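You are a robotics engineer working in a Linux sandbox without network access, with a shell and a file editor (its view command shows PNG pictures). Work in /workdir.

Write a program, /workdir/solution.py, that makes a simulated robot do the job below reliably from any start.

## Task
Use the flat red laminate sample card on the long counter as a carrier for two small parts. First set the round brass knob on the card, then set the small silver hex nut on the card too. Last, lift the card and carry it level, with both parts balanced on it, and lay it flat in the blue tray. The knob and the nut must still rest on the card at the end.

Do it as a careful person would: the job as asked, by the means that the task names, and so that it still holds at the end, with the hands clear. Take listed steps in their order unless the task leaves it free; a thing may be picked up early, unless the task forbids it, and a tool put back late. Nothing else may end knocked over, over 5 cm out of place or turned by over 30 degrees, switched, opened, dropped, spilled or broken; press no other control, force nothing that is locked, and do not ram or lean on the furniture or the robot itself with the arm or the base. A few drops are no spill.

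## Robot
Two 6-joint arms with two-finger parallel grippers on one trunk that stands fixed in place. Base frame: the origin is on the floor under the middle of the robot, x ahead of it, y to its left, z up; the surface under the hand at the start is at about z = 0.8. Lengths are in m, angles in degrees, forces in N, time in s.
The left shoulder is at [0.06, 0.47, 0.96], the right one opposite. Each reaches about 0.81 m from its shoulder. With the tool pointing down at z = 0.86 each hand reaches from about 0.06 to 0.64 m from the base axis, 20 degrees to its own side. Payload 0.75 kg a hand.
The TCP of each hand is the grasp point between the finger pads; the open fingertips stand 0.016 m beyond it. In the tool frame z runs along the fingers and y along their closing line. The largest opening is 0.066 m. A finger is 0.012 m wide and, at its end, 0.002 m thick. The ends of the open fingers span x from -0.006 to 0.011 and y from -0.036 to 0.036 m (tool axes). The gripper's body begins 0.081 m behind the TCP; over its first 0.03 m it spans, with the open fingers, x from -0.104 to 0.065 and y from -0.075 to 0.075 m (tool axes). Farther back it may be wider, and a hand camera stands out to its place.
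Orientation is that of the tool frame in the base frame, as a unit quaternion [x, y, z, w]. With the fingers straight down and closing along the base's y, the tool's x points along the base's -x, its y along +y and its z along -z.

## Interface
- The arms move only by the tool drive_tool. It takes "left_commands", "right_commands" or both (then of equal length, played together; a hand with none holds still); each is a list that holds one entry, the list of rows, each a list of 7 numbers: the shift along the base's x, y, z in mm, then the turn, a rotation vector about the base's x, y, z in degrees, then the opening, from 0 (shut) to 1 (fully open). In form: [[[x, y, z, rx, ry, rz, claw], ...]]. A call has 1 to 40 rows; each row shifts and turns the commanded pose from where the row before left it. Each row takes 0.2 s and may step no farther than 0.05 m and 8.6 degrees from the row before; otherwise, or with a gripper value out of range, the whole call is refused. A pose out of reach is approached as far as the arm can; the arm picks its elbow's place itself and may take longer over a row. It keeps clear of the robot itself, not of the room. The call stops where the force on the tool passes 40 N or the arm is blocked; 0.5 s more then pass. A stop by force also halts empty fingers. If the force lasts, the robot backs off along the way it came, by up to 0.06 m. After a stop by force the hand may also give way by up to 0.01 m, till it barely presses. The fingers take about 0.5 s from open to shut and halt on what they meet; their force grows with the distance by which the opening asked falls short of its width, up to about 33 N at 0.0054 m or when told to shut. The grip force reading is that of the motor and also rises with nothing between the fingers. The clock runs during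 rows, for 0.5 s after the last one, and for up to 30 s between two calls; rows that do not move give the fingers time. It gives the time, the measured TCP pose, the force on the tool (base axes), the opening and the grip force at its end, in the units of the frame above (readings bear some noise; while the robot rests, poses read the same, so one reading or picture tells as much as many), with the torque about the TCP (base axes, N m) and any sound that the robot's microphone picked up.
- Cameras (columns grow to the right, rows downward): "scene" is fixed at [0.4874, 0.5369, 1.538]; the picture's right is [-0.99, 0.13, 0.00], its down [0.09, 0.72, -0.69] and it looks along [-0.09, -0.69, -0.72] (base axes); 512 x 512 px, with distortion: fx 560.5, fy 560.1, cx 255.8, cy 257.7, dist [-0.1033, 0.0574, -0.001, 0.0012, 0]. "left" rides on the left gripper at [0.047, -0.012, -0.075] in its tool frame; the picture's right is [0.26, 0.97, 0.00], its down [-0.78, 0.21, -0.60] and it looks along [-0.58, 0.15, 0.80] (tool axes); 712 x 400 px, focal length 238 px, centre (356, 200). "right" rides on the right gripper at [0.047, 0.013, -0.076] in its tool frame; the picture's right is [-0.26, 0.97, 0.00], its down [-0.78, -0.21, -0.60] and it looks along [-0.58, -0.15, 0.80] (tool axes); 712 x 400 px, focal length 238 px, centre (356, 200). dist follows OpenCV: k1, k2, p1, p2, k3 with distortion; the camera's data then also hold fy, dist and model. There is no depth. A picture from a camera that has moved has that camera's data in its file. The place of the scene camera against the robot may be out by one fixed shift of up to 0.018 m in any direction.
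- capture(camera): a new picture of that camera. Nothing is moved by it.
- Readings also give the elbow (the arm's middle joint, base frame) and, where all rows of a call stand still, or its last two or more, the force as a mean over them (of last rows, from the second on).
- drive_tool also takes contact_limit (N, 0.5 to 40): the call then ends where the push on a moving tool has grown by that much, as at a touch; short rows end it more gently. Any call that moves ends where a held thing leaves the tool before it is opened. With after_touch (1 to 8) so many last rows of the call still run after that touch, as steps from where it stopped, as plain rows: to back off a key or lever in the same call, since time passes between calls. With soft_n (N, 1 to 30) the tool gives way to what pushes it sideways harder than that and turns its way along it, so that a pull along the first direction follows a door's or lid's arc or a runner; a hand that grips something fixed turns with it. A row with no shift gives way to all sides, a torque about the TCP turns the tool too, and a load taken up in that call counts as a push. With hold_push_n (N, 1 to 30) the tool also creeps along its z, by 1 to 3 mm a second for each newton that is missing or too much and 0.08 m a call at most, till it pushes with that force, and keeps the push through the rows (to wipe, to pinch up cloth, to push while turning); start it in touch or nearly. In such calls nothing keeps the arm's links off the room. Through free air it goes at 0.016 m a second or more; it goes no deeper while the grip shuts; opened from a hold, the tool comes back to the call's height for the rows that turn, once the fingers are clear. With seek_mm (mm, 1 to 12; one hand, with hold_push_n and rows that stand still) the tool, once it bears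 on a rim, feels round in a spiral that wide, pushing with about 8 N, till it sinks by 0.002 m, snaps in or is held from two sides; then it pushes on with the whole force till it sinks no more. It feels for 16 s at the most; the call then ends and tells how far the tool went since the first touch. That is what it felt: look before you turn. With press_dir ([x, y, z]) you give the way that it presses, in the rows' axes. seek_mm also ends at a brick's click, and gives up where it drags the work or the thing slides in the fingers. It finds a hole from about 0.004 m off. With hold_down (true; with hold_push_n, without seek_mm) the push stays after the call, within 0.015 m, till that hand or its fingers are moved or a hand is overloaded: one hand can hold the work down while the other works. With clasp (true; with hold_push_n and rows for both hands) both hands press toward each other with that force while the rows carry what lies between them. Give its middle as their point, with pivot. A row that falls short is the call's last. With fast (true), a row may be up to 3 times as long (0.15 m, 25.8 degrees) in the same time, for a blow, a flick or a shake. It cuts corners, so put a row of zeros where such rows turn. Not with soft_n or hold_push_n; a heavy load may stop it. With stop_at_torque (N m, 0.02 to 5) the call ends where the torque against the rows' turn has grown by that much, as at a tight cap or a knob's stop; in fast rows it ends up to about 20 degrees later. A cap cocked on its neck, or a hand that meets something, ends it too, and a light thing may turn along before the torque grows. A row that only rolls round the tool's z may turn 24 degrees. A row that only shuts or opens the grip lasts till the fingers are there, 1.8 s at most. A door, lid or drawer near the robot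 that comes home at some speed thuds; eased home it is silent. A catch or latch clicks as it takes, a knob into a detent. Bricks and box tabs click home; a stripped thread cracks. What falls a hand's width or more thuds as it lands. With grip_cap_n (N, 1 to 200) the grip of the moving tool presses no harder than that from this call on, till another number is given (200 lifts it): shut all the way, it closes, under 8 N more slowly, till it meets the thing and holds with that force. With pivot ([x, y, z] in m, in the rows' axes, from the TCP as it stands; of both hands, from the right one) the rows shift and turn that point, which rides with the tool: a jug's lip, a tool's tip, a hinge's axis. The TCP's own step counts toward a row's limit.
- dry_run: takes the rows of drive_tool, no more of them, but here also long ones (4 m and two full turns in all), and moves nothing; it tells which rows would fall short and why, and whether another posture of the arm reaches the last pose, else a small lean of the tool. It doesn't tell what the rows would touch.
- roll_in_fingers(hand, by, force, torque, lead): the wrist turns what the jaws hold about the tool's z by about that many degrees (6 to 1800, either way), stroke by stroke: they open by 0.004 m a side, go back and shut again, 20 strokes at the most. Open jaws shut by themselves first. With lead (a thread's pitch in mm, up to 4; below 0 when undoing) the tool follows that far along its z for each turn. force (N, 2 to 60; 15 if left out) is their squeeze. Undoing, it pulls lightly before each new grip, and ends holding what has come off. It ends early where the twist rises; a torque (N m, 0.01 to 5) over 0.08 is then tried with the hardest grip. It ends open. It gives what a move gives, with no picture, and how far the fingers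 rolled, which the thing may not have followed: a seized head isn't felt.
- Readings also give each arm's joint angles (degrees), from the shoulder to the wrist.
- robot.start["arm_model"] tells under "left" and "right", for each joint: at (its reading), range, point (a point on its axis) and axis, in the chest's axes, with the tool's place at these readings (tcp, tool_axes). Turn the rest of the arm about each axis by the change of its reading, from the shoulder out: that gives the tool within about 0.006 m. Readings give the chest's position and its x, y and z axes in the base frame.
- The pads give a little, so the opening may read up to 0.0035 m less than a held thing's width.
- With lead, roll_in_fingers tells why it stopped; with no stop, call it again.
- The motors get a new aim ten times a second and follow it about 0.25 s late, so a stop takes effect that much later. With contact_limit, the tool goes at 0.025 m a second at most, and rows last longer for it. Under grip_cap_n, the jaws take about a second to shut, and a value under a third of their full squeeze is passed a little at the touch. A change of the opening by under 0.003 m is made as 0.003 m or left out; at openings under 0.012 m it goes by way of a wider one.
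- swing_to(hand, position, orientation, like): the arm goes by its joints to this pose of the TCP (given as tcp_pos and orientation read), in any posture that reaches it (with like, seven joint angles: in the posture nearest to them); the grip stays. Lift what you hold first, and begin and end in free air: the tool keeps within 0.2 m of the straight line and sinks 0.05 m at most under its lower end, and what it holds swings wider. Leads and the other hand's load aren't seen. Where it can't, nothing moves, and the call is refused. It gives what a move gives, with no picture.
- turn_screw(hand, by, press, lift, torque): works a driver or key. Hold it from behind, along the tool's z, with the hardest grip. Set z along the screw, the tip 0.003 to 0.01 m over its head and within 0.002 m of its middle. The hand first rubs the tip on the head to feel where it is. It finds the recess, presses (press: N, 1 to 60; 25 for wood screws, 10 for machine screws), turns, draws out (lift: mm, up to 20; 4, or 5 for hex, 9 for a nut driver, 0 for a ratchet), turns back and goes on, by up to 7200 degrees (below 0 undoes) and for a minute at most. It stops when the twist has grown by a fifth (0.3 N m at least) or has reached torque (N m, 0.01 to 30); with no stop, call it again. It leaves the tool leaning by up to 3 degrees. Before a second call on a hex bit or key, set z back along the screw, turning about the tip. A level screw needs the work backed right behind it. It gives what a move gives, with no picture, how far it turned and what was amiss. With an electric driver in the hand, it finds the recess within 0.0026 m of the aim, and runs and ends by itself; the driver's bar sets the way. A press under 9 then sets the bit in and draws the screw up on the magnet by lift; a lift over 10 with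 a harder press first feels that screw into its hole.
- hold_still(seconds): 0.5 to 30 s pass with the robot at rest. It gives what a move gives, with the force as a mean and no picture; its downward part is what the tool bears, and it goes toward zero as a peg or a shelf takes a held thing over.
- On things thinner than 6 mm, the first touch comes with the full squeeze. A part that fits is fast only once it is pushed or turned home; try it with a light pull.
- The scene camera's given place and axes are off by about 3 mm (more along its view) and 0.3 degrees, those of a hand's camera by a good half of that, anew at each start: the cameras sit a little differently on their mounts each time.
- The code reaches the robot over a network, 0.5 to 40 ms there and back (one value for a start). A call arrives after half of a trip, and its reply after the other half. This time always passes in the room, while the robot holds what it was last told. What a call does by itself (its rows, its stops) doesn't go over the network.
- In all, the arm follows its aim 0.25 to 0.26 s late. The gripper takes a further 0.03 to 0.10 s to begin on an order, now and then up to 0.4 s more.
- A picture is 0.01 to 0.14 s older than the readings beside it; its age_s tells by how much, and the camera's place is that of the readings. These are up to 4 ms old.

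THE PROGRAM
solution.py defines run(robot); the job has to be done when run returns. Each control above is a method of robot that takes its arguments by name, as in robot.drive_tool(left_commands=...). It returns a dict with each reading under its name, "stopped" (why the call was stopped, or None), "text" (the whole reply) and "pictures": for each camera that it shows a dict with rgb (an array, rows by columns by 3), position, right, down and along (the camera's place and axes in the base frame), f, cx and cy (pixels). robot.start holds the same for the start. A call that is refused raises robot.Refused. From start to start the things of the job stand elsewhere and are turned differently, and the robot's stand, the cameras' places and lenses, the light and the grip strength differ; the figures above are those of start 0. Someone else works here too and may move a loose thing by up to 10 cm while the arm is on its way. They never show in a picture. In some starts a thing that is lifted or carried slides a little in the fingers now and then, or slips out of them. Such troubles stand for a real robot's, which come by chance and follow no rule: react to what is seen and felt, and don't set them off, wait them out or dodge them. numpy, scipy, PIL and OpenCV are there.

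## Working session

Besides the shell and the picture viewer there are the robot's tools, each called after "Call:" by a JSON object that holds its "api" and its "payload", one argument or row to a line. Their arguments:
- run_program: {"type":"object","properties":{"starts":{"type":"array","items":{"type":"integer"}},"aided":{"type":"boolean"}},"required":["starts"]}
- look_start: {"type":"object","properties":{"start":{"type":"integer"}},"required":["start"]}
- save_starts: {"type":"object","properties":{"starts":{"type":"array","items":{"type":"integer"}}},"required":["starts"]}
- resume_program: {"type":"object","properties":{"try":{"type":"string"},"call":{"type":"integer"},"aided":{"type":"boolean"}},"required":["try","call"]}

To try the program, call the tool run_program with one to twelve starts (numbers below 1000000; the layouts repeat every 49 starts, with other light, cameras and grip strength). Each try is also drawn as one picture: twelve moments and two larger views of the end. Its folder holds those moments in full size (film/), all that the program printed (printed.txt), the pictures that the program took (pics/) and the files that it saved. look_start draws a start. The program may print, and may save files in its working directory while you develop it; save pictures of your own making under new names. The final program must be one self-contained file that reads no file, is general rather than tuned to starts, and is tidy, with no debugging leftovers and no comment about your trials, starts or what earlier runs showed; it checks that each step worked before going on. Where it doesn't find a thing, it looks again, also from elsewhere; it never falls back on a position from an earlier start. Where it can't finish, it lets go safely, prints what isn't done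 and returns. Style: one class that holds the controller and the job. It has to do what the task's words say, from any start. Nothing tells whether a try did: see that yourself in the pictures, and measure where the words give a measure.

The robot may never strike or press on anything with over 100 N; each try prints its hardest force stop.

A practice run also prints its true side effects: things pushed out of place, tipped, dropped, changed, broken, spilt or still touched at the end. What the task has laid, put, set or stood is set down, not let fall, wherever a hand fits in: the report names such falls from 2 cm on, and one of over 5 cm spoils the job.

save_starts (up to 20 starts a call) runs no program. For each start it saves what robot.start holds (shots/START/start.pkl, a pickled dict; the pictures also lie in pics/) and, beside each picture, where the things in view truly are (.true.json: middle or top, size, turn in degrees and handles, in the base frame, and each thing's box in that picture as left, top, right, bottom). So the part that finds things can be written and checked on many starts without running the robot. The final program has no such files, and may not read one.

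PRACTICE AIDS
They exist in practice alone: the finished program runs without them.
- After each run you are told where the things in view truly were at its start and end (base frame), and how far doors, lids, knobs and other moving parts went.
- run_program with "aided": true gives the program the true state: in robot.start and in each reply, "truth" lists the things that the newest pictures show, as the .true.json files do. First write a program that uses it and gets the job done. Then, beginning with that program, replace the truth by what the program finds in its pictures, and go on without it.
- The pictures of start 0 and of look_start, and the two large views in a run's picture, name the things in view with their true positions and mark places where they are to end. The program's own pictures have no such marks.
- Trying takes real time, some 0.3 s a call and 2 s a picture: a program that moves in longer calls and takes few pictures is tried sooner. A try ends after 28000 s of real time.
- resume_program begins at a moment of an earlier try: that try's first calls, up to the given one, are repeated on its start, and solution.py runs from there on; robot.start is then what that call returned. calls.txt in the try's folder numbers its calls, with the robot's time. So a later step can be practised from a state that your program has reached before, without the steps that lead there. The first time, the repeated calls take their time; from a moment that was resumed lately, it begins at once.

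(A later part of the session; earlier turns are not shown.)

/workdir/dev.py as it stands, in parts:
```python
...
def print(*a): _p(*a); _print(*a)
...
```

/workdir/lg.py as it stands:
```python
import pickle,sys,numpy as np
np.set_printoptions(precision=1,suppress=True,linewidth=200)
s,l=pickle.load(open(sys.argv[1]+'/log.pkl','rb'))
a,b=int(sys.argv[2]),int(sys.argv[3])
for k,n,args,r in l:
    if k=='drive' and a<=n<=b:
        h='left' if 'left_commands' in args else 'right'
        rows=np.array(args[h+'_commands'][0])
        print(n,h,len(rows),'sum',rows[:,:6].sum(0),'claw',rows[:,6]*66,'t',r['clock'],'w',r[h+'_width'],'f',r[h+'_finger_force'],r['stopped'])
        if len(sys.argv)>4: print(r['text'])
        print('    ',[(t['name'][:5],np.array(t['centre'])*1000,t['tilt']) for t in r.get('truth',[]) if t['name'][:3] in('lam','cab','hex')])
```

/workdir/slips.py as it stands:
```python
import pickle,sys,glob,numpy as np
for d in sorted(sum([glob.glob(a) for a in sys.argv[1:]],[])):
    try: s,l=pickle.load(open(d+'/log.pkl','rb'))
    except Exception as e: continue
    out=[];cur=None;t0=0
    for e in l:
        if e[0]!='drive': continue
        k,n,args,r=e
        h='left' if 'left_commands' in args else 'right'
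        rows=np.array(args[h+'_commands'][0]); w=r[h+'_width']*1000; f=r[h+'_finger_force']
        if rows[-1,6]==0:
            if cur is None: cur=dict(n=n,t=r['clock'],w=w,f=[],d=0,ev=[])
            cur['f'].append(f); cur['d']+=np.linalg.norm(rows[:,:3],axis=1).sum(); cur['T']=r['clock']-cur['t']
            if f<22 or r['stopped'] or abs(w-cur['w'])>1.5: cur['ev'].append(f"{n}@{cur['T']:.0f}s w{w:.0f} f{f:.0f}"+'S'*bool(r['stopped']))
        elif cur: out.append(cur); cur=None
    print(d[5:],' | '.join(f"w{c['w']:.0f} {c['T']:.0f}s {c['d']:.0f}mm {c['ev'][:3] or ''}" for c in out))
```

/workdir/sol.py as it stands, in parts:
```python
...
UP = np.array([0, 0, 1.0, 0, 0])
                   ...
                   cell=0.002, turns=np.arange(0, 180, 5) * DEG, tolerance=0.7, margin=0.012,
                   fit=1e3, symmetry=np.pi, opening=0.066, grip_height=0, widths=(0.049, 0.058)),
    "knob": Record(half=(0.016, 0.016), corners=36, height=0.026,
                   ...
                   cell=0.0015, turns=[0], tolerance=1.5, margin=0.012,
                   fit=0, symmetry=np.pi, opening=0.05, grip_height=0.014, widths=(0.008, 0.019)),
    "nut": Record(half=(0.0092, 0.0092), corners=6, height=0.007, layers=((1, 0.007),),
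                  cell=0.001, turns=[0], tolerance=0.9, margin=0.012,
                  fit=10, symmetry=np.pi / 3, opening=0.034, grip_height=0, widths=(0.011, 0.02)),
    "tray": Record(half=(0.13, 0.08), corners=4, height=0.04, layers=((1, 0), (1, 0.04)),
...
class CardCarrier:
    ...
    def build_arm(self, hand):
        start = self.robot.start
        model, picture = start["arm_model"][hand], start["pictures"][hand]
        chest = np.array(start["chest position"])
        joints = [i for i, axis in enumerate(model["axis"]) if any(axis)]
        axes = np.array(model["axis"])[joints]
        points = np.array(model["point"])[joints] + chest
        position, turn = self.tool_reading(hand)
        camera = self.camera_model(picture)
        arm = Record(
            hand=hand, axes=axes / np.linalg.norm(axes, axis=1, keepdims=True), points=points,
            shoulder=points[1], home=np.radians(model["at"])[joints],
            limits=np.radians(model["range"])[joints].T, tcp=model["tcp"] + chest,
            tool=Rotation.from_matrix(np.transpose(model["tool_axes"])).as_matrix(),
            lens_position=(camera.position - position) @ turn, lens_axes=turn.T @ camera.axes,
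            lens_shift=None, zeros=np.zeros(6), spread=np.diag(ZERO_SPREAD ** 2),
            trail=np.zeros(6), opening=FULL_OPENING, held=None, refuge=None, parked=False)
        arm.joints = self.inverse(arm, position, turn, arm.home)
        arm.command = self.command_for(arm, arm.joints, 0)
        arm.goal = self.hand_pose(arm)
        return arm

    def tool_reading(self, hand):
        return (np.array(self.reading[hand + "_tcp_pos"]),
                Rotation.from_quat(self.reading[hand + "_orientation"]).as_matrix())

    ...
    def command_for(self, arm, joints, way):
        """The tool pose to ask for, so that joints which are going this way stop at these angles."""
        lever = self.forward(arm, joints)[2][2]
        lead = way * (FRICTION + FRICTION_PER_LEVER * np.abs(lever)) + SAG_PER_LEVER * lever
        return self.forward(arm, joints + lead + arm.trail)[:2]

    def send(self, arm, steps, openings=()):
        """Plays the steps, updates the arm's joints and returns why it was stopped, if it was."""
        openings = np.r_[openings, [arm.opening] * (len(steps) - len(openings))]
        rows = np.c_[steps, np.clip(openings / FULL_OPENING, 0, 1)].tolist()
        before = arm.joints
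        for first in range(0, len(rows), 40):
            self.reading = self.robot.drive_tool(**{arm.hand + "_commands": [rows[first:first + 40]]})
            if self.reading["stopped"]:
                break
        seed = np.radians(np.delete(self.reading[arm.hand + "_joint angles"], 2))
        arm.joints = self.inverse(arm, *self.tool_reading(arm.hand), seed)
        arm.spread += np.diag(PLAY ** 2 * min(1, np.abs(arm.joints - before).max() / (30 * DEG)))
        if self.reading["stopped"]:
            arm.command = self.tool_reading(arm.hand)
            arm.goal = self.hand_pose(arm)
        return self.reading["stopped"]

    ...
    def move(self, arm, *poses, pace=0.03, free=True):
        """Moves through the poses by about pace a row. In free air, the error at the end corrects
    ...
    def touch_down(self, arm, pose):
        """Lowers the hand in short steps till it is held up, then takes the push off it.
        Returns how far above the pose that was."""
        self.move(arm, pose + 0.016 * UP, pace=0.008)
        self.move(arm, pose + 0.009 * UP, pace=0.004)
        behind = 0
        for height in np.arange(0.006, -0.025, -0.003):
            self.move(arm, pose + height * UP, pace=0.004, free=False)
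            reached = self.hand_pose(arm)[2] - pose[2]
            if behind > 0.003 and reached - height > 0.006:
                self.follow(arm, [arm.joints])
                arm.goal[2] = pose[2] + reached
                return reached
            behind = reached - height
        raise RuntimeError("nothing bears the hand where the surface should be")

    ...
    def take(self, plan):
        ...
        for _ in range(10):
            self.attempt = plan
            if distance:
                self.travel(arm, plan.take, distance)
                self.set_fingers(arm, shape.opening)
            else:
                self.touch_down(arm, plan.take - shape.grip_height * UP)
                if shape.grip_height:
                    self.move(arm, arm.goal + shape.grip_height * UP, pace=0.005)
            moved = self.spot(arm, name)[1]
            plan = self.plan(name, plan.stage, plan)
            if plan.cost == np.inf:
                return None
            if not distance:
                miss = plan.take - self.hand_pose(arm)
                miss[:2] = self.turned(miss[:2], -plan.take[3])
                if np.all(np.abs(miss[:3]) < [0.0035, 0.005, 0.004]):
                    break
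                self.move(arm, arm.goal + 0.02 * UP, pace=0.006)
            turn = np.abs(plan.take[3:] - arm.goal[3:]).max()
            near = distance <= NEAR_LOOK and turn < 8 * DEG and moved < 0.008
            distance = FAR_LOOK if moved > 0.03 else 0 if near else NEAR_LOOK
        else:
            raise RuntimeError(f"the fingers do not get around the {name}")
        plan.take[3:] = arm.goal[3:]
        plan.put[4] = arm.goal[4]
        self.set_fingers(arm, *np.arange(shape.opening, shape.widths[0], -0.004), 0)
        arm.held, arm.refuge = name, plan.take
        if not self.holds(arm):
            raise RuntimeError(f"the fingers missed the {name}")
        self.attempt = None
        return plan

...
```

Call:
{"api": "run_program", "payload": {
  "starts": [19,0,1,2,9,15,18,25,29,44,33,24],
  "aided": true
}}

```text
start 19: the program ran to its end; ended at 676 s after 365 calls; force stops 0; side effects: knob tipped; nut tipped; knob on the floor; nut doesn't lie flat; picture: runs/013_start19/film.png
truly, at the start (base frame, m): cabinet knob middle [0.438, 0.123, 0.813], turned 36.0 degrees; laminate sample middle [0.306, -0.147, 0.803], turned 154.0 degrees; hex nut middle [0.505, -0.075, 0.803], turned -37.0 degrees; parts tray middle [0.397, -0.376, 0.82], turned -125.0 degrees; disc sander switch middle [0.376, 0.33, 0.871], slid to -0.0 (shut 0.0, open 0.012); disc sander middle [0.373, 0.336, 0.856], turned -58.0 degrees; masonry bit middle [0.67, -0.001, 0.805], turned -82.0 degrees
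truly, at the end (base frame, m): laminate sample middle [0.323, -0.175, 0.803], turned 155.0 degrees; hex nut middle [0.346, -0.178, 0.814], turned 95.0 degrees; parts tray middle [0.397, -0.376, 0.82], turned -125.0 degrees; disc sander switch middle [0.376, 0.33, 0.871], slid to -0.0 (shut 0.0, open 0.012); disc sander middle [0.373, 0.336, 0.856], turned -58.0 degrees
truly, parts that move: disc sander switch slides from 0 (shut) to 12 (open) mm: -0 at the start, -0 to -0 on the way, -0 at the end
T knob ; T nut ; T card ;    STOP 106 stopped in row 5 (right hand): the held thing left the tool; the commanded pose is now the
Looking again: the card slipped out of the fingers.
Looking again: the knob is nowhere to be seen.
Looking again: the knob is nowhere to be seen.
Looking again: the knob is nowhere to be seen.
Looking again: the knob is nowhere to be seen.
Looking again: the knob is nowhere to be seen.
Looking again: the knob is nowhere to be seen.
Looking again: the knob is nowhere to be seen.
Looking again: the knob is nowhere to be seen.
Looking again: the knob is nowhere to be seen.
Looking again: the knob is nowhere to be seen.
Looking again: the knob is nowhere to be seen.
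Looking again: the knob is nowhere to be seen.
Looking again: the knob is nowhere to be seen.
Looking again: the knob is nowhere to be seen.
Looking again: the knob is nowhere to be seen.
Looking again: the knob is nowhere to be seen.
Looking again: the knob is nowhere to be seen.
Not done: the knob is not seen resting on the card.
Not done: the nut is not seen resting on the card.
Not done: the loaded card is not seen lying in the tray.

start 0: the program ran to its end; ended at 178 s after 128 calls; force stops 0; side effects: none; picture: runs/013_start0/film.png
truly, at the start (base frame, m): cabinet knob middle [0.406, 0.182, 0.813], turned -100.0 degrees; laminate sample middle [0.421, -0.024, 0.803], turned 12.0 degrees; hex nut middle [0.626, 0.072, 0.803], turned -150.0 degrees; parts tray middle [0.625, -0.299, 0.82], turned 95.0 degrees; disc sander switch middle [0.426, 0.38, 0.871], slid to -0.0 (shut 0.0, open 0.012); disc sander middle [0.423, 0.386, 0.856], turned -58.0 degrees; masonry bit middle [0.72, 0.049, 0.805], turned -82.0 degrees
truly, at the end (base frame, m): cabinet knob middle [0.625, -0.299, 0.823], turned -120.0 degrees; laminate sample middle [0.609, -0.304, 0.807], turned 18.0 degrees; hex nut middle [0.58, -0.311, 0.813], turned -97.0 degrees; parts tray middle [0.626, -0.298, 0.82], turned 95.0 degrees; disc sander switch middle [0.426, 0.38, 0.871], slid to -0.0 (shut 0.0, open 0.012); disc sander middle [0.423, 0.386, 0.856], turned -58.0 degrees
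truly, parts that move: disc sander switch slides from 0 (shut) to 12 (open) mm: -0 at the start, -0 to -0 on the way, -0 at the end
T knob ; Looking again: the knob is not where it was.
T knob ; T nut ; T card ; Done: the card lies in the tray with the knob and the nut on it.

start 1: the program ran to its end; ended at 164 s after 119 calls; force stops 0; side effects: none; picture: runs/013_start1/film.png
truly, at the start (base frame, m): cabinet knob middle [0.386, 0.177, 0.813], turned 17.0 degrees; laminate sample middle [0.494, -0.005, 0.803], turned -6.0 degrees; hex nut middle [0.603, 0.077, 0.803], turned 160.0 degrees; parts tray middle [0.485, -0.318, 0.82], turned -102.0 degrees; disc sander switch middle [0.376, 0.43, 0.871], slid to -0.0 (shut 0.0, open 0.012); disc sander middle [0.373, 0.436, 0.856], turned -58.0 degrees; masonry bit middle [0.67, 0.099, 0.805], turned -82.0 degrees
truly, at the end (base frame, m): cabinet knob middle [0.5, -0.316, 0.823], turned -52.0 degrees; laminate sample middle [0.486, -0.31, 0.807], turned -31.0 degrees; hex nut middle [0.465, -0.299, 0.813], turned 109.0 degrees; parts tray middle [0.485, -0.318, 0.82], turned -102.0 degrees; disc sander switch middle [0.376, 0.43, 0.871], slid to -0.0 (shut 0.0, open 0.012); disc sander middle [0.373, 0.436, 0.856], turned -58.0 degrees
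truly, parts that move: disc sander switch slides from 0 (shut) to 12 (open) mm: -0 at the start, -0 to -0 on the way, -0 at the end
T knob ; T nut ; T card ; Done: the card lies in the tray with the knob and the nut on it.

start 2: the program ran to its end; ended at 178 s after 136 calls; force stops 0; side effects: none; picture: runs/013_start2/film.png
truly, at the start (base frame, m): cabinet knob middle [0.447, 0.057, 0.813], turned 144.0 degrees; laminate sample middle [0.557, 0.023, 0.803], turned 36.0 degrees; hex nut middle [0.605, -0.079, 0.803], turned 71.0 degrees; parts tray middle [0.43, -0.203, 0.82], turned 168.0 degrees; disc sander middle [0.423, 0.386, 0.856], turned -58.0 degrees; masonry bit middle [0.72, 0.049, 0.805], turned -82.0 degrees
truly, at the end (base frame, m): cabinet knob middle [0.443, -0.189, 0.823], turned 150.0 degrees; laminate sample middle [0.44, -0.206, 0.807], turned 74.0 degrees; hex nut middle [0.432, -0.228, 0.813], turned 114.0 degrees; parts tray middle [0.431, -0.202, 0.82], turned 168.0 degrees; disc sander switch middle [0.426, 0.38, 0.871], slid to -0.0 (shut 0.0, open 0.012); disc sander middle [0.423, 0.386, 0.856], turned -58.0 degrees
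truly, parts that move: disc sander switch slides from 0 (shut) to 12 (open) mm: -0 at the start, -0 to -0 on the way, -0 at the end
T knob ; T nut ; T card ; T card (stage); Done: the card lies in the tray with the knob and the nut on it.

start 9: the program ran to its end; ended at 232 s after 180 calls; force stops 0; side effects: none; picture: runs/013_start9/film.png
truly, at the start (base frame, m): cabinet knob middle [0.435, -0.011, 0.813], turned -95.0 degrees; laminate sample middle [0.551, 0.032, 0.803], turned -125.0 degrees; hex nut middle [0.57, -0.057, 0.803], turned 166.0 degrees; parts tray middle [0.494, -0.312, 0.82], turned 94.0 degrees; disc sander switch middle [0.376, 0.38, 0.871], slid to -0.0 (shut 0.0, open 0.012); disc sander middle [0.373, 0.386, 0.856], turned -58.0 degrees; masonry bit middle [0.67, 0.049, 0.805], turned -82.0 degrees
truly, at the end (base frame, m): cabinet knob middle [0.474, -0.314, 0.823], turned -86.0 degrees; laminate sample middle [0.492, -0.308, 0.807], turned -164.0 degrees; hex nut middle [0.515, -0.302, 0.813], turned 165.0 degrees; parts tray middle [0.495, -0.312, 0.82], turned 94.0 degrees; disc sander switch middle [0.376, 0.38, 0.871], slid to -0.0 (shut 0.0, open 0.012); disc sander middle [0.373, 0.386, 0.856], turned -58.0 degrees
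truly, parts that move: disc sander switch slides from 0 (shut) to 12 (open) mm: -0 at the start, -0 to -0 on the way, -0 at the end
T card (stage); T knob ; Looking again: the knob is not where it was.
T knob ; T nut ; Looking again: the knob is not to be seen on the card.
T nut ; T card ; Done: the card lies in the tray with the knob and the nut on it.

start 15: the program ran to its end; ended at 197 s after 151 calls; force stops 0; side effects: none; picture: runs/013_start15/film.png
truly, at the start (base frame, m): cabinet knob middle [0.339, 0.133, 0.813], turned -140.0 degrees; laminate sample middle [0.508, 0.011, 0.803], turned -7.0 degrees; hex nut middle [0.472, 0.099, 0.803], turned -153.0 degrees; parts tray middle [0.545, -0.259, 0.82], turned 133.0 degrees; disc sander switch middle [0.376, 0.43, 0.871], slid to -0.0 (shut 0.0, open 0.012); disc sander middle [0.373, 0.436, 0.856], turned -58.0 degrees; masonry bit middle [0.67, 0.099, 0.805], turned -82.0 degrees
truly, at the end (base frame, m): cabinet knob middle [0.555, -0.252, 0.823], turned -147.0 degrees; laminate sample middle [0.54, -0.261, 0.807], turned 29.0 degrees; hex nut middle [0.516, -0.275, 0.813], turned -151.0 degrees; parts tray middle [0.546, -0.259, 0.82], turned 133.0 degrees; disc sander switch middle [0.376, 0.43, 0.871], slid to -0.0 (shut 0.0, open 0.012); disc sander middle [0.373, 0.436, 0.856], turned -58.0 degrees
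truly, parts that move: disc sander switch slides from 0 (shut) to 12 (open) mm: -0 at the start, -0 to -0 on the way, -0 at the end
T card (stage); T knob ; T nut ; T card ; Done: the card lies in the tray with the knob and the nut on it.

start 18: the program ran to its end; ended at 200 s after 149 calls; force stops 0; side effects: none; picture: runs/013_start18/film.png
truly, at the start (base frame, m): cabinet knob middle [0.337, 0.091, 0.813], turned -20.0 degrees; laminate sample middle [0.489, 0.068, 0.803], turned 180.0 degrees; hex nut middle [0.515, -0.033, 0.803], turned -62.0 degrees; parts tray middle [0.583, -0.243, 0.82], turned 99.0 degrees; disc sander middle [0.373, 0.386, 0.856], turned -58.0 degrees; masonry bit middle [0.67, 0.049, 0.805], turned -82.0 degrees
truly, at the end (base frame, m): cabinet knob middle [0.569, -0.244, 0.823], turned -2.0 degrees; laminate sample middle [0.588, -0.241, 0.807], turned -164.0 degrees; hex nut middle [0.611, -0.236, 0.813], turned -72.0 degrees; parts tray middle [0.584, -0.243, 0.82], turned 99.0 degrees; disc sander switch middle [0.376, 0.38, 0.871], slid to -0.0 (shut 0.0, open 0.012); disc sander middle [0.373, 0.386, 0.856], turned -58.0 degrees
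truly, parts that move: disc sander switch slides from 0 (shut) to 12 (open) mm: -0 at the start, -0 to -0 on the way, -0 at the end
T card (stage); T knob ; T nut ; T card ; Done: the card lies in the tray with the knob and the nut on it.

start 25: the program ran to its end; ended at 223 s after 162 calls; force stops 0; side effects: none; picture: runs/013_start25/film.png
truly, at the start (base frame, m): cabinet knob middle [0.484, 0.323, 0.813], turned -139.0 degrees; laminate sample middle [0.486, 0.079, 0.803], turned -99.0 degrees; hex nut middle [0.619, 0.128, 0.803], turned -4.0 degrees; parts tray middle [0.431, -0.164, 0.82], turned -137.0 degrees; disc sander switch middle [0.426, 0.53, 0.871], slid to -0.0 (shut 0.0, open 0.012); disc sander middle [0.423, 0.536, 0.856], turned -58.0 degrees
truly, at the end (base frame, m): cabinet knob middle [0.441, -0.176, 0.823], turned 168.0 degrees; laminate sample middle [0.439, -0.159, 0.807], turned -79.0 degrees; hex nut middle [0.435, -0.134, 0.813], turned -33.0 degrees; parts tray middle [0.431, -0.164, 0.82], turned -137.0 degrees
truly, parts that move: disc sander switch slides from 0 (shut) to 12 (open) mm: -0 at the start, -0 to -0 on the way, -0 at the end
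T card (stage); T knob ; T nut ; Looking again: the nut is not where it was.
T knob ; T nut ; T card ; Done: the card lies in the tray with the knob and the nut on it.

start 29: the program ran to its end; ended at 178 s after 119 calls; force stops 0; side effects: none; picture: runs/013_start29/film.png
truly, at the start (base frame, m): cabinet knob middle [0.436, 0.177, 0.813], turned 88.0 degrees; laminate sample middle [0.554, 0.107, 0.803], turned -142.0 degrees; hex nut middle [0.647, 0.084, 0.803], turned -49.0 degrees; parts tray middle [0.414, -0.167, 0.82], turned -166.0 degrees
truly, at the end (base frame, m): cabinet knob middle [0.363, -0.163, 0.823], turned -20.0 degrees; laminate sample middle [0.366, -0.182, 0.807], turned 105.0 degrees; hex nut middle [0.373, -0.209, 0.813], turned 143.0 degrees; parts tray middle [0.414, -0.168, 0.82], turned -166.0 degrees
truly, parts that move: disc sander switch slides from 0 (shut) to 12 (open) mm: -0 at the start, -0 to -0 on the way, -0 at the end
T knob ; T nut ; T card ; Done: the card lies in the tray with the knob and the nut on it.

start 44: the program ran to its end; ended at 161 s after 118 calls; force stops 0; side effects: none; picture: runs/013_start44/film.png
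truly, at the start (base frame, m): cabinet knob middle [0.357, 0.039, 0.813], turned 81.0 degrees; laminate sample middle [0.44, 0.005, 0.803], turned 71.0 degrees; hex nut middle [0.529, 0.009, 0.803], turned 34.0 degrees; parts tray middle [0.42, -0.242, 0.82], turned -156.0 degrees; disc sander switch middle [0.426, 0.38, 0.871], slid to -0.0 (shut 0.0, open 0.012); disc sander middle [0.423, 0.386, 0.856], turned -58.0 degrees; masonry bit middle [0.72, 0.049, 0.805], turned -82.0 degrees
truly, at the end (base frame, m): cabinet knob middle [0.426, -0.237, 0.823], turned 101.0 degrees; laminate sample middle [0.425, -0.253, 0.807], turned 90.0 degrees; hex nut middle [0.425, -0.278, 0.813], turned 1.0 degrees; parts tray middle [0.421, -0.241, 0.82], turned -156.0 degrees; disc sander switch middle [0.426, 0.38, 0.871], slid to -0.0 (shut 0.0, open 0.012); disc sander middle [0.423, 0.386, 0.856], turned -58.0 degrees
truly, parts that move: disc sander switch slides from 0 (shut) to 12 (open) mm: -0 at the start, -0 to -0 on the way, -0 at the end
T knob ; T nut ; T card ; Done: the card lies in the tray with the knob and the nut on it.

start 33: the program ran to its end; ended at 197 s after 148 calls; force stops 0; side effects: none; picture: runs/013_start33/film.png
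truly, at the start (base frame, m): cabinet knob middle [0.46, 0.148, 0.813], turned -59.0 degrees; laminate sample middle [0.571, -0.078, 0.803], turned -124.0 degrees; hex nut middle [0.487, -0.018, 0.803], turned 153.0 degrees; parts tray middle [0.455, -0.293, 0.82], turned -49.0 degrees; disc sander switch middle [0.376, 0.38, 0.871], slid to -0.0 (shut 0.0, open 0.012); disc sander middle [0.373, 0.386, 0.856], turned -58.0 degrees; masonry bit middle [0.67, 0.049, 0.805], turned -82.0 degrees
truly, at the end (base frame, m): cabinet knob middle [0.444, -0.311, 0.823], turned -28.0 degrees; laminate sample middle [0.459, -0.3, 0.807], turned -134.0 degrees; hex nut middle [0.476, -0.281, 0.813], turned 137.0 degrees; parts tray middle [0.456, -0.291, 0.82], turned -49.0 degrees; disc sander switch middle [0.376, 0.38, 0.871], slid to -0.0 (shut 0.0, open 0.012); disc sander middle [0.373, 0.386, 0.856], turned -58.0 degrees
truly, parts that move: disc sander switch slides from 0 (shut) to 12 (open) mm: -0 at the start, -0 to -0 on the way, -0 at the end
T card (stage); T knob ; T nut ; T card ; Done: the card lies in the tray with the knob and the nut on it.

start 24: the program ran to its end; ended at 202 s after 156 calls; force stops 0; side effects: none; picture: runs/013_start24/film.png
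truly, at the start (base frame, m): cabinet knob middle [0.428, 0.078, 0.813], turned 87.0 degrees; laminate sample middle [0.497, -0.111, 0.803], turned -78.0 degrees; hex nut middle [0.447, -0.031, 0.803], turned 30.0 degrees; parts tray middle [0.511, -0.365, 0.82], turned 177.0 degrees; disc sander switch middle [0.426, 0.33, 0.871], slid to -0.0 (shut 0.0, open 0.012); disc sander middle [0.423, 0.336, 0.856], turned -58.0 degrees
truly, at the end (base frame, m): cabinet knob middle [0.511, -0.375, 0.823], turned 85.0 degrees; laminate sample middle [0.522, -0.357, 0.807], turned -120.0 degrees; hex nut middle [0.534, -0.334, 0.813], turned 22.0 degrees; parts tray middle [0.511, -0.365, 0.82], turned 177.0 degrees; disc sander switch middle [0.426, 0.33, 0.871], slid to -0.0 (shut 0.0, open 0.012); disc sander middle [0.423, 0.336, 0.856], turned -58.0 degrees
truly, parts that move: disc sander switch slides from 0 (shut) to 12 (open) mm: -0 at the start, -0 to -0 on the way, -0 at the end
T knob ;    STOP 44 stopped in row 1 (right hand): the held thing left the tool; the commanded pose is now the
Looking again: the knob slipped out of the fingers.
Looking again: something holds the right hand up.
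T knob ; T nut ; T card ; Done: the card lies in the tray with the knob and the nut on it.
```

```bash
cd /workdir && python3 slips.py 'runs/013*'; f() { grep -n "$2" runs/013_start$1/trace.txt | head -1 | cut -d: -f1; }; n=$(f 19 STOP); sed -n "$((n-5)),$((n+14))p" runs/013_start19/trace.txt | cut -c1-200; python3 lg.py runs/013_start19 103 107;  n=$(f 24 STOP); sed -n "$((n-5)),$((n+22))p" runs/013_start24/trace.txt | cut -c1-200
```

```text
013_start0 w16 12s 224mm  | w16 13s 385mm  | w54 14s 484mm 
013_start1 w16 13s 382mm ['32@0s w16 f21', '33@1s w16 f21', '34@5s w16 f20'] | w17 13s 339mm  | w54 14s 467mm 
013_start15 w54 11s 247mm  | w16 12s 180mm  | w17 13s 303mm  | w54 14s 480mm 
013_start18 w54 12s 272mm  | w16 12s 195mm  | w17 12s 292mm  | w54 16s 470mm 
013_start19 w16 16s 539mm  | w17 14s 331mm ['81@12s w15 f30', '82@13s w15 f30', '83@14s w15 f30'] | w54 3s 308mm ['106@3s w0 f26S']
013_start2 w16 11s 377mm  | w17 11s 431mm  | w54 15s 451mm 
013_start24 w14 1s 23mm ['44@1s w0 f26S'] | w16 11s 301mm  | w17 13s 331mm  | w54 15s 429mm 
013_start25 w54 13s 299mm  | w16 14s 444mm  | w17 14s 336mm  | w54 13s 390mm 
013_start29 w16 11s 240mm ['32@0s w16 f18', '33@1s w16 f18', '34@4s w16 f18'] | w17 13s 277mm ['68@0s w17 f20', '69@1s w17 f21', '70@4s w17 f21'] | w54 17s 514mm ['98@0s w54 f21', '100@2s w54 f21', '101@8s w54 f21']
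013_start33 w54 14s 412mm  | w16 12s 320mm  | w17 12s 279mm  | w54 14s 492mm 
013_start44 w16 10s 216mm  | w17 15s 315mm  | w54 14s 405mm 
013_start9 w54 13s 357mm  | w16 12s 177mm  | w17 14s 321mm  | w54 16s 411mm 
  102 see r card ok=True [ 296.7 -149. ] y156 b0.800 s1.36 err[-10.3  -2. ] z[ 0.1 -0.2 -0.1 -1.8  3.9 -0.2]
  GRIP w53.8 f32.0 card[ 308. -145.  803.]y154t0 knob[ 292. -136.  819.]y-74t0 nut[ 333. -158.  810.]y11t0
  104 search s tray [ 393.2 -378.3] s1.33 err[-3.8 -2.3]
  104 see s tray ok=True [ 392.2 -378.8] y55 b0.800 s1.33 err[-4.8 -2.8] 
  105 t143 r go [ 289.8 -145.3  820. ][-23.9   0. ] e[-0.4 -0.3 -3. ][ 0.1 -0.1] F[ -0.9  -3.1 -10.7] w53.8 card[ 307. -146.  820.]y154t1
   STOP 106 stopped in row 5 (right hand): the held thing left the tool; the commanded pose is now the
  106 t145 r go [ 392.2 -378.8  856. ][0. 0.] e[-73.4 165.9  -1.5][-17.   -0.1] F[ 0.3  0.4 -2.1] w0.0 card[ 323. -175.  803.]y155t0
Looking again: the card slipped out of the fingers.
  108 t149 r go [ 318.8 -212.9  884.5][-17.   -0.1] e[1.4 0.9 6.5][0.1 0.4] F[ -0.6  -0.5 -11.1] w12.0 
  109 t150 r go [ 324.2 -214.5  950. ][-17.   -0.1] e[1.6 1.1 4. ][-0.5  0.5] F[ -0.3   1.1 -10.8] w12.0 
  110 t154 r go [ 120. -220. 1020.][70.  0.] e[2.  0.1 5.9][-0.2  0.4] F[ 1.3  2.9 -8.5] w12.0 
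  111 search s tray [ 392. -380.] s1.89 err[-5. -4.]
  111 see s tray ok=True [ 392.2 -379.4] y55 b0.800 s1.89 err[-4.8 -3.4] 
  111 search s card [ 318. -178.] s1.77 err[-5. -3.]
  111 see s card ok=True [ 318.6 -176.7] y155 b0.800 s1.77 err[-4.4 -1.7] 
  111 search s knob [470.5 266.5] s0.51 err[ 321.5 1025.5]
  111 search s nut [375. 264.] s0.17 err[ 29. 442.]
  112 t159 l go [405.3  67.2 969.7][-49.4  14.4] e[ 0.9  3.5 -2.3][ 0.2 -0.2] F[-15.1  17.7  -4.8] w27.8 
  113 search l knob [ 314.5 -162.5] s0.54 err[165.5 596.5]
  113 search l nut [ 304. -155.] s0.36 err[-42.  23.]
103 right 9 sum [0. 0. 0. 0. 0. 0.] claw [66. 62. 58. 54. 50.  0.  0.  0.  0.] t 141.8 w 0.0538 f 32.0 None
     [('cabin', array([ 292., -136.,  819.]), 0), ('lamin', array([ 308., -145.,  803.]), 0), ('hex n', array([ 333., -158.,  810.]), 0)]
105 right 4 sum [ 0.5  2.5 29.8  0.6 -0.5 -0.1] claw [0. 0. 0. 0.] t 143.3 w 0.0538 f 31.9 None
     [('cabin', array([ 291., -137.,  836.]), 1), ('lamin', array([ 307., -146.,  820.]), 1), ('hex n', array([ 332., -159.,  826.]), 1)]
106 right 16 sum [ 109.7 -244.2   22.4   -5.2   -3.    23.6] claw [0. 0. 0. 0. 0. 0. 0. 0. 0. 0. 0. 0. 0. 0. 0. 0.] t 145.2 w 0.0 f 26.1 stopped in row 5 (right hand): the held thing left the tool; the commanded pose is now the measured one
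     [('cabin', array([ 286., -303.,  816.]), 90), ('lamin', array([ 323., -175.,  803.]), 0), ('hex n', array([ 346., -178.,  814.]), 90)]
107 right 4 sum [0. 0. 0. 0. 0. 0.] claw [12. 12. 12. 12.] t 146.8 w 0.012 f 0.0 None
     [('cabin', array([ 243., -445.,  119.]), 168), ('lamin', array([ 323., -175.,  803.]), 0), ('hex n', array([ 346., -178.,  814.]), 90)]
  TOUCH -0.1 card[ 497. -111.  803.]y-78t0 knob[428.  78. 813.]y87t0 nut[447. -31. 803.]y30t0
  41 t58 r go [424.5  85.2 813.9][59.8 35. ] e[0.6 0.9 3.4][0.1 0.2] F[-0.8 -2.6 -8.7] w49.9 
  42 search r knob [425.5  86.2] s1.58 err[-2.5  8.2]
  42 see r knob ok=True [425.5  85.8] y2 b0.800 s1.58 err[-2.5  7.8] z[-0.   0.3 -0.2  0.8  0.1  0.9]
  GRIP w14.0 f32.1 card[ 497. -111.  803.]y-78t0 knob[430.  76. 814.]y89t2 nut[447. -31. 803.]y30t0
   STOP 44 stopped in row 1 (right hand): the held thing left the tool; the commanded pose is now the
  44 t63 r go [424.5  85.2 832. ][59.8 35. ] e[ 3.5  3.5 -7.2][-0.   1.3] F[3.9 6.2 0.1] w0.0 knob[409.  43. 813.]y144t0
Looking again: the knob slipped out of the fingers.
  46 t66 r go [428.   88.8 854.8][59.8 36.3] e[ 2.8  5.3 23.5][0.3 2.4] F[-1.7 -1.2 -9.7] w12.0 
Looking again: something holds the right hand up.
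  47 t68 r go [411.4  60.3 950. ][59.8 36.3] e[ 2.6  4.  23.8][0.1 2.5] F[12.  17.8  0. ] w12.0 
  48 t72 r go [ 120. -220. 1020.][70.  0.] e[ 1.9  3.3 15.3][0.2 1.9] F[ 4.  12.3  4.5] w12.0 
  49 search s tray [ 512. -360.] s1.73 err[1. 5.]
  49 see s tray ok=True [ 511.3 -360.4] y177 b0.800 s1.73 err[0.3 4.6] 
  49 search s card [ 496. -100.] s1.71 err[-1. 11.]
  49 see s card ok=True [496.9 -99.2] y101 b0.800 s1.71 err[-0.1 11.8] 
  49 search s knob [407.5  53.5] s1.17 err[-1.5 10.5]
  49 search s nut [446. -20.] s1.18 err[-1. 11.]
TRANSFER knob None card[ 497. -111.  803.]y-78t0 knob[409.  43. 813.]y144t0 nut[447. -31. 803.]y30t0
  50 t76 r go [ 474.7 -121.4  950. ][45. 25.] e[ 1.8  2.6 11.1][0.  0.9] F[-14.1 -10.4  -3.2] w12.0 
  51 t78 r go [ 474.7 -121.4  895.7][45. 25.] e[ 0.4 -0.1  7.8][-0.3  1.2] F[2.2 2.3 5.4] w12.0 
  52 search r card [ 497.1 -104.9] s1.70 err[0.1 6.1]
  52 see r card ok=True [ 498.3 -106.2] y103 b0.800 s1.70 err[1.3 4.8] z[ 0.   0.3 -0.3  0.2  0.2  0.8]
  52 search r knob [ 489.8 -128.2] s0.50 err[  80.8 -171.2]
  52 search r nut [ 490.3 -140.2] s0.45 err[  43.3 -109.2]
TAKE knob right cost 0.6
  53 t79 r go [ 466.2 -129.8  950. ][45. 25.] e[1.4 1.1 6.9][0.1 0.7] F[ 0.   0.1 -9.1] w12.0 
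  54 t81 r go [391.8  26.3 950. ][60. 25.] e[-0.3  1.9  0.5][-0.   0.2] F[-12.8 -20.5  -5. ] w12.0 
```

```bash
cd /workdir && for d in runs/013_*; do echo -n "${d:9} "; awk '/TAKE knob/{k=1} k&&/ go /{g=$0} k&&/GRIP/{print substr(g,index(g,"go")+3,75), $2; getline; print "        ", $0; k=0}' $d/trace.txt | cut -c1-170; done; grep -n "not where\|not to be" -B4 runs/013_start{0,9,25}/trace.txt | cut -c14-200
```

```text
start0 [398.9 193.4 848.3][30.2 20. ] e[-0.   0.3  0.6][-0.1 -0.3] F[ 1.4 -2.6  6. w50.0
         Looking again: the knob is not where it was.
[397.1 122.1 817.6][-16.7  20. ] e[-0.1  0.6 -0.3][ 0.  -0.1] F[ -1.1   1.2 w16.0
           47 t72 l go [397.1 122.1 832. ][-16.7  20. ] e[ 0.6  0.3 -0.3][ 0.2 -0.2] F[ 1.6 -2.8 -8.3] w16.0 knob[391. 114. 827.]y-98t0
start1 [388.1 176.6 817.4][-1.9 25. ] e[-0.6 -0.7 -0. ][ 0.  -0.2] F[ -0.6   0.9 - w16.3
           33 t57 l go [388.1 176.6 832. ][-1.9 25. ] e[ 0.5  0.3 -0.3][-0. -0.] F[  0.4   0.8 -10.8] w16.3 knob[385. 181. 827.]y16t0
start15 [400.3 104.8 813.1][-46.9   5. ] e[ 0.7  0.2 -0.5][-0.  -0.1] F[-0.9  0.1 - w16.3
           66 t93 l go [400.3 104.8 836. ][-46.9   5. ] e[ 0.2 -0.5 -0.7][0.1 0. ] F[ 0.8  0.3 -8.2] w16.3 knob[397. 105. 834.]y-137t0
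start18 [348.3 101.9 811.7][-60.5   5. ] e[-1.3  0.6 -0.8][ 0.2 -0.4] F[-1.1  1.6 - w15.9
           65 t93 l go [348.3 101.9 840. ][-60.5   5. ] e[-0.8  0.  -2.4][ 0.  -0.2] F[-2.1  3.  -9.5] w15.9 knob[336.  92. 837.]y-20t1
start19 [501.2 157.7 813.7][47.5 30. ] e[ 0.2 -0.2 -0.9][ 0.  -0.1] F[-1.6  1.  -9. w15.8
           37 t56 l go [501.2 157.7 854. ][47.5 30. ] e[-1.1 -0.8  0.4][-0.2 -0.2] F[ 3.  -1.9 -8.4] w15.8 knob[496. 154. 852.]y33t0
start2 [429.3 -19.3 813.5][-12.5  35. ] e[ 0.2 -0.2  3.4][-0.  0.] F[ 0.1  0.1 -8. w15.8
           39 t56 l go [429.3 -19.3 832. ][-12.5  35. ] e[ 0.1 -0.4  0.1][-0.1 -0.1] F[-1.   2.1 -8.4] w15.8 knob[431.  -2. 827.]y145t0
start24 [424.5  85.2 813.9][59.8 35. ] e[0.6 0.9 3.4][0.1 0.2] F[-0.8 -2.6 -8.7] w4 w14.0
            STOP 44 stopped in row 1 (right hand): the held thing left the tool; the commanded pose is now the
[409.5  52.8 814.8][60.6 25. ] e[-0.7 -0.6  0.5][0.1 0. ] F[-1.3 -0.9 -9.1] w16.1
           71 t100 r go [409.5  52.8 832. ][60.6 25. ] e[ 0.3 -0.2 -0.5][0.3 0.1] F[ 0.3 -0.6 -9.3] w16.1 knob[409.  40. 828.]y143t1
start25 [488.5 320.2 815.5][51.5 20. ] e[ 0.8  0.5 -0.5][-0.2 -0. ] F[-1.   0.3 -9. w15.8
           64 t93 l go [488.5 320.2 832. ][51.5 20. ] e[-0.6 -1.  -1.9][-0.2 -0.2] F[-0.5  2.  -9.1] w15.8 knob[483. 320. 825.]y-140t1
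start29 [439.  183.1 813.6][-33.8  15. ] e[ 1.6 -0.8  0.5][0.4 0.1] F[ 1.2  0.7 -9. w16.3
           33 t56 l go [439.  183.1 832. ][-33.8  15. ] e[ 0.6 -0.3 -0.2][-0. -0.] F[ 3.4 -3.5 -7.6] w16.3 knob[432. 180. 828.]y89t1
start33 [460.7 137.1 813.1][-75.1   5. ] e[ 0.5 -0.4 -0.4][ 0.1 -0.2] F[-0.2  1.  - w15.8
           67 t95 l go [460.7 137.1 840. ][-75.1   5. ] e[-0.1  0.6 -1. ][0. 0.] F[ 0.9 -0.8 -8.6] w15.8 knob[460. 150. 838.]y-59t0
start44 [356.8  43.4 815.6][58. 20.] e[0.6 0.8 0.9][-0.1 -0. ] F[-0.2  0.1 -8.5] w4 w16.1
           32 t49 r go [356.8  43.4 832. ][58. 20.] e[0.1 0.4 0. ][0.1 0.1] F[ 0.   1.  -8.8] w16.1 knob[355.  36. 827.]y81t1
start9 [444.  -22.3 848.9][44.6 15. ] e[-0.  -0.1  2. ][-0.2 -0.1] F[4.  4.9 5.8]  w49.8
         Looking again: the knob is not where it was.
[366.6  -9.5 810.8][61.7  5. ] e[ 1.4  0.3 -0.7][-0.1  0.2] F[ 0.6 -0.4 -7. w15.5
           85 t115 r go [366.6  -9.5 836. ][61.7  5. ] e[-0.1  0.6 -1.2][ 0.4 -0.1] F[-0.2 -0.1 -9. ] w15.5 knob[349.  -5. 836.]y-99t1
t0/trace.txt-33-  20 see l knob ok=True [405.9 197.4] y0 b0.800 s1.55 err[-0.1 15.4] z[-0.1 -0.8 -0.3  0.5  1.4  0.1]
t0/trace.txt-34-  21 t39 l go [398.9 193.4 848.3][30.2 20. ] e[-0.   0.3  0.6][-0.1 -0.3] F[ 1.4 -2.6  6.3] w50.0 
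t0/trace.txt-35-  22 search l knob [418.9 282.4] s0.36 err[ 27.9 171.4]
t0/trace.txt-36-  GRIP w50.0 f0.0 card[421. -24. 803.]y12t0 knob[391. 111. 813.]y-100t0 nut[626.  72. 803.]y-150t0
t0/trace.txt:37:Looking again: the knob is not where it was.

t9/trace.txt-80-  57 see r knob ok=True [447.6 -18.8] y-0 b0.800 s1.81 err[12.6 -7.8] z[ 0.3  0.3 -0.1 -3.5 -2.6  0.6]
t9/trace.txt-81-  58 t81 r go [444.  -22.3 848.9][44.6 15. ] e[-0.  -0.1  2. ][-0.2 -0.1] F[4.  4.9 5.8] w49.8 
t9/trace.txt-82-  59 search r knob [526.6 -32.8] s0.38 err[176.6 -28.8]
t9/trace.txt-83-  GRIP w49.8 f0.0 card[364. -80. 803.]y-180t0 knob[350.  -4. 813.]y-99t0 nut[570. -57. 803.]y166t0
t9/trace.txt:84:Looking again: the knob is not where it was.

t9/trace.txt-142-  102 search r card [385.7 -78.8] s1.45 err[19.7 -0.8]
t9/trace.txt-143-  102 see r card ok=True [385. -78.] y1 b0.800 s1.45 err[19. -0.] z[ 0.4  0.5 -0.4 -4.6 -3.7  1. ]
t9/trace.txt-144-  102 search r knob [369. -79.] s1.31 err[21. -0.]
t9/trace.txt-145-  102 see r knob ok=False [369. -79.] y0 b0.806 s1.31 err[21. -0.] z[ 0.4  0.5 -0.4 -4.6 -3.7  1. ]
t9/trace.txt:146:Looking again: the knob is not to be seen on the card.

t25/trace.txt-115-  84 see l nut ok=True [624.6 118.1] y26 b0.800 s1.16 err[ 5.6 -9.9] z[-0.2  0.1 -0.6  1.9 -0.4 -1.6]
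t25/trace.txt-116-  85 t124 l go [613.1 125.9 832.4][-34.  30.] e[-0.1 -0.1 -1. ][ 0.  -0.4] F[-22.5  14.2   2.5] w33.8 
t25/trace.txt-117-  86 search l nut [726.8 195.3] s0.00 err[200.8  32.3]
t25/trace.txt-118-  GRIP w33.8 f0.0 card[384.  37. 803.]y-93t0 knob[381.  20. 819.]y154t0 nut[526. 163. 803.]y-8t0
t25/trace.txt:119:Looking again: the nut is not where it was.
```

```bash
cd /workdir && ls runs/013_start24/pics | grep png | tr '\n' ' '; python3 - <<'E'
import cv2,glob,numpy as np
fs=sorted(glob.glob('runs/013_start24/pics/*right.png'))[3:7]+sorted(glob.glob('runs/013_start19/pics/*right.png'))[-30:-28]
print(fs)
ims=[cv2.resize(cv2.imread(f)[20:220,230:490],None,fx=2,fy=2,interpolation=cv2.INTER_CUBIC) for f in fs]
cv2.imwrite('m.png',np.vstack([np.hstack(ims[:3]),np.hstack(ims[3:6])]))
E
```

```text
000_left.png 000_right.png 000_scene.png 004_scene.png 007_right.png 009_scene.png 011_left.png 016_right.png 022_right.png 025_right.png 036_right.png 050_right.png 059_scene.png 063_right.png 069_right.png 071_right.png 083_right.png 088_right.png 103_right.png 109_right.png 111_right.png 124_right.png 128_right.png 144_right.png 148_right.png 159_right.png 161_scene.png 164_scene.png 179_right.png ['runs/013_start24/pics/022_right.png', 'runs/013_start24/pics/025_right.png', 'runs/013_start24/pics/036_right.png', 'runs/013_start24/pics/050_right.png', 'runs/013_start19/pics/261_right.png', 'runs/013_start19/pics/263_right.png']
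```

View /workdir/m.png

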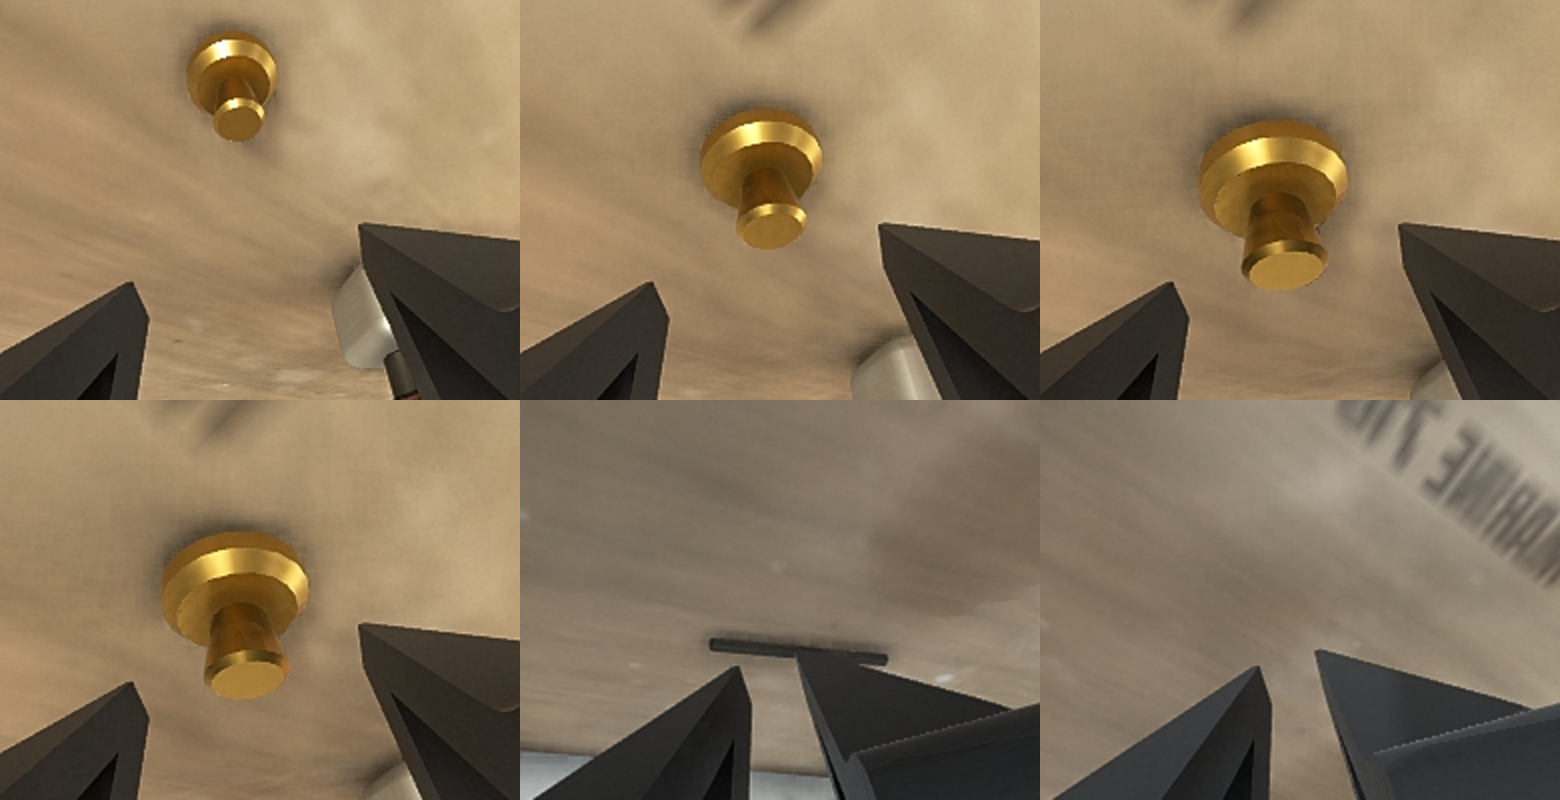

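```bash
cd /workdir && python3 - <<'E'
s=open('sol.py').read()
def rep(a,b,n=1):
    global s
    assert s.count(a)==n,(s.count(a),a)
    s=s.replace(a,b)
rep('''            arm.command = self.tool_reading(arm.hand)
''','''            arm.command = self.command_for(arm, arm.joints, 0)
''')
rep('opening=0.066, grip_height=0, widths','opening=0.066, shut=0.046, grip_height=0, widths')
rep('opening=0.05, grip_height=0.014','opening=0.05, shut=0, grip_height=0.012')
rep('opening=0.034, grip_height=0,','opening=0.034, shut=0, grip_height=0,')
rep('shape.widths[0], -0.004), 0)','shape.widths[0], -0.004), shape.shut)')
rep('''                    self.move(arm, arm.goal + shape.grip_height * UP, pace=0.005)
''','''                    grip = arm.goal + shape.grip_height * UP
                    self.move(arm, grip + 0.008 * UP, pace=0.008)
                    self.move(arm, grip, pace=0.003)
''')
rep('''        self.move(arm, pose + 0.016 * UP, pace=0.008)''','''        self.move(arm, pose + 0.016 * UP, pace=0.012)''')
open('sol.py','w').write(s)
p=open('slips.py').read()
p=p.replace("if rows[-1,6]==0:","if rows[-1,6]==0 or abs(rows[-1,6]*66-46)<.01:").replace("f<22","f<15")
open('slips.py','w').write(p)
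E
cat sol.py dev.py > solution.py; python3 -c "import solution"; grep -n "TAKE card" -A14 runs/008_start19/printed.txt | cut -c1-150 | grep " go " | head -3
```

```text
135-  116 t170 r go [ 289.6 -141.8  835.2][-24.9   5. ] e[2.7 1.4 4.8][0.  0.1] F[3.2 2.5 6.7] w29.1 
137-  119 t173 r go [ 289.1 -142.4  814. ][-24.9   5. ] e[-1.4 -0.3  0.1][ 0.  -0.1] F[3.  2.8 7.3] w65.9 
138-  120 t174 r go [ 289.1 -142.4  809. ][-24.9   5. ] e[-1.3 -2.9 -2.4][0.1 0.1] F[-1.1 -2.8  4.9] w65.9 
```

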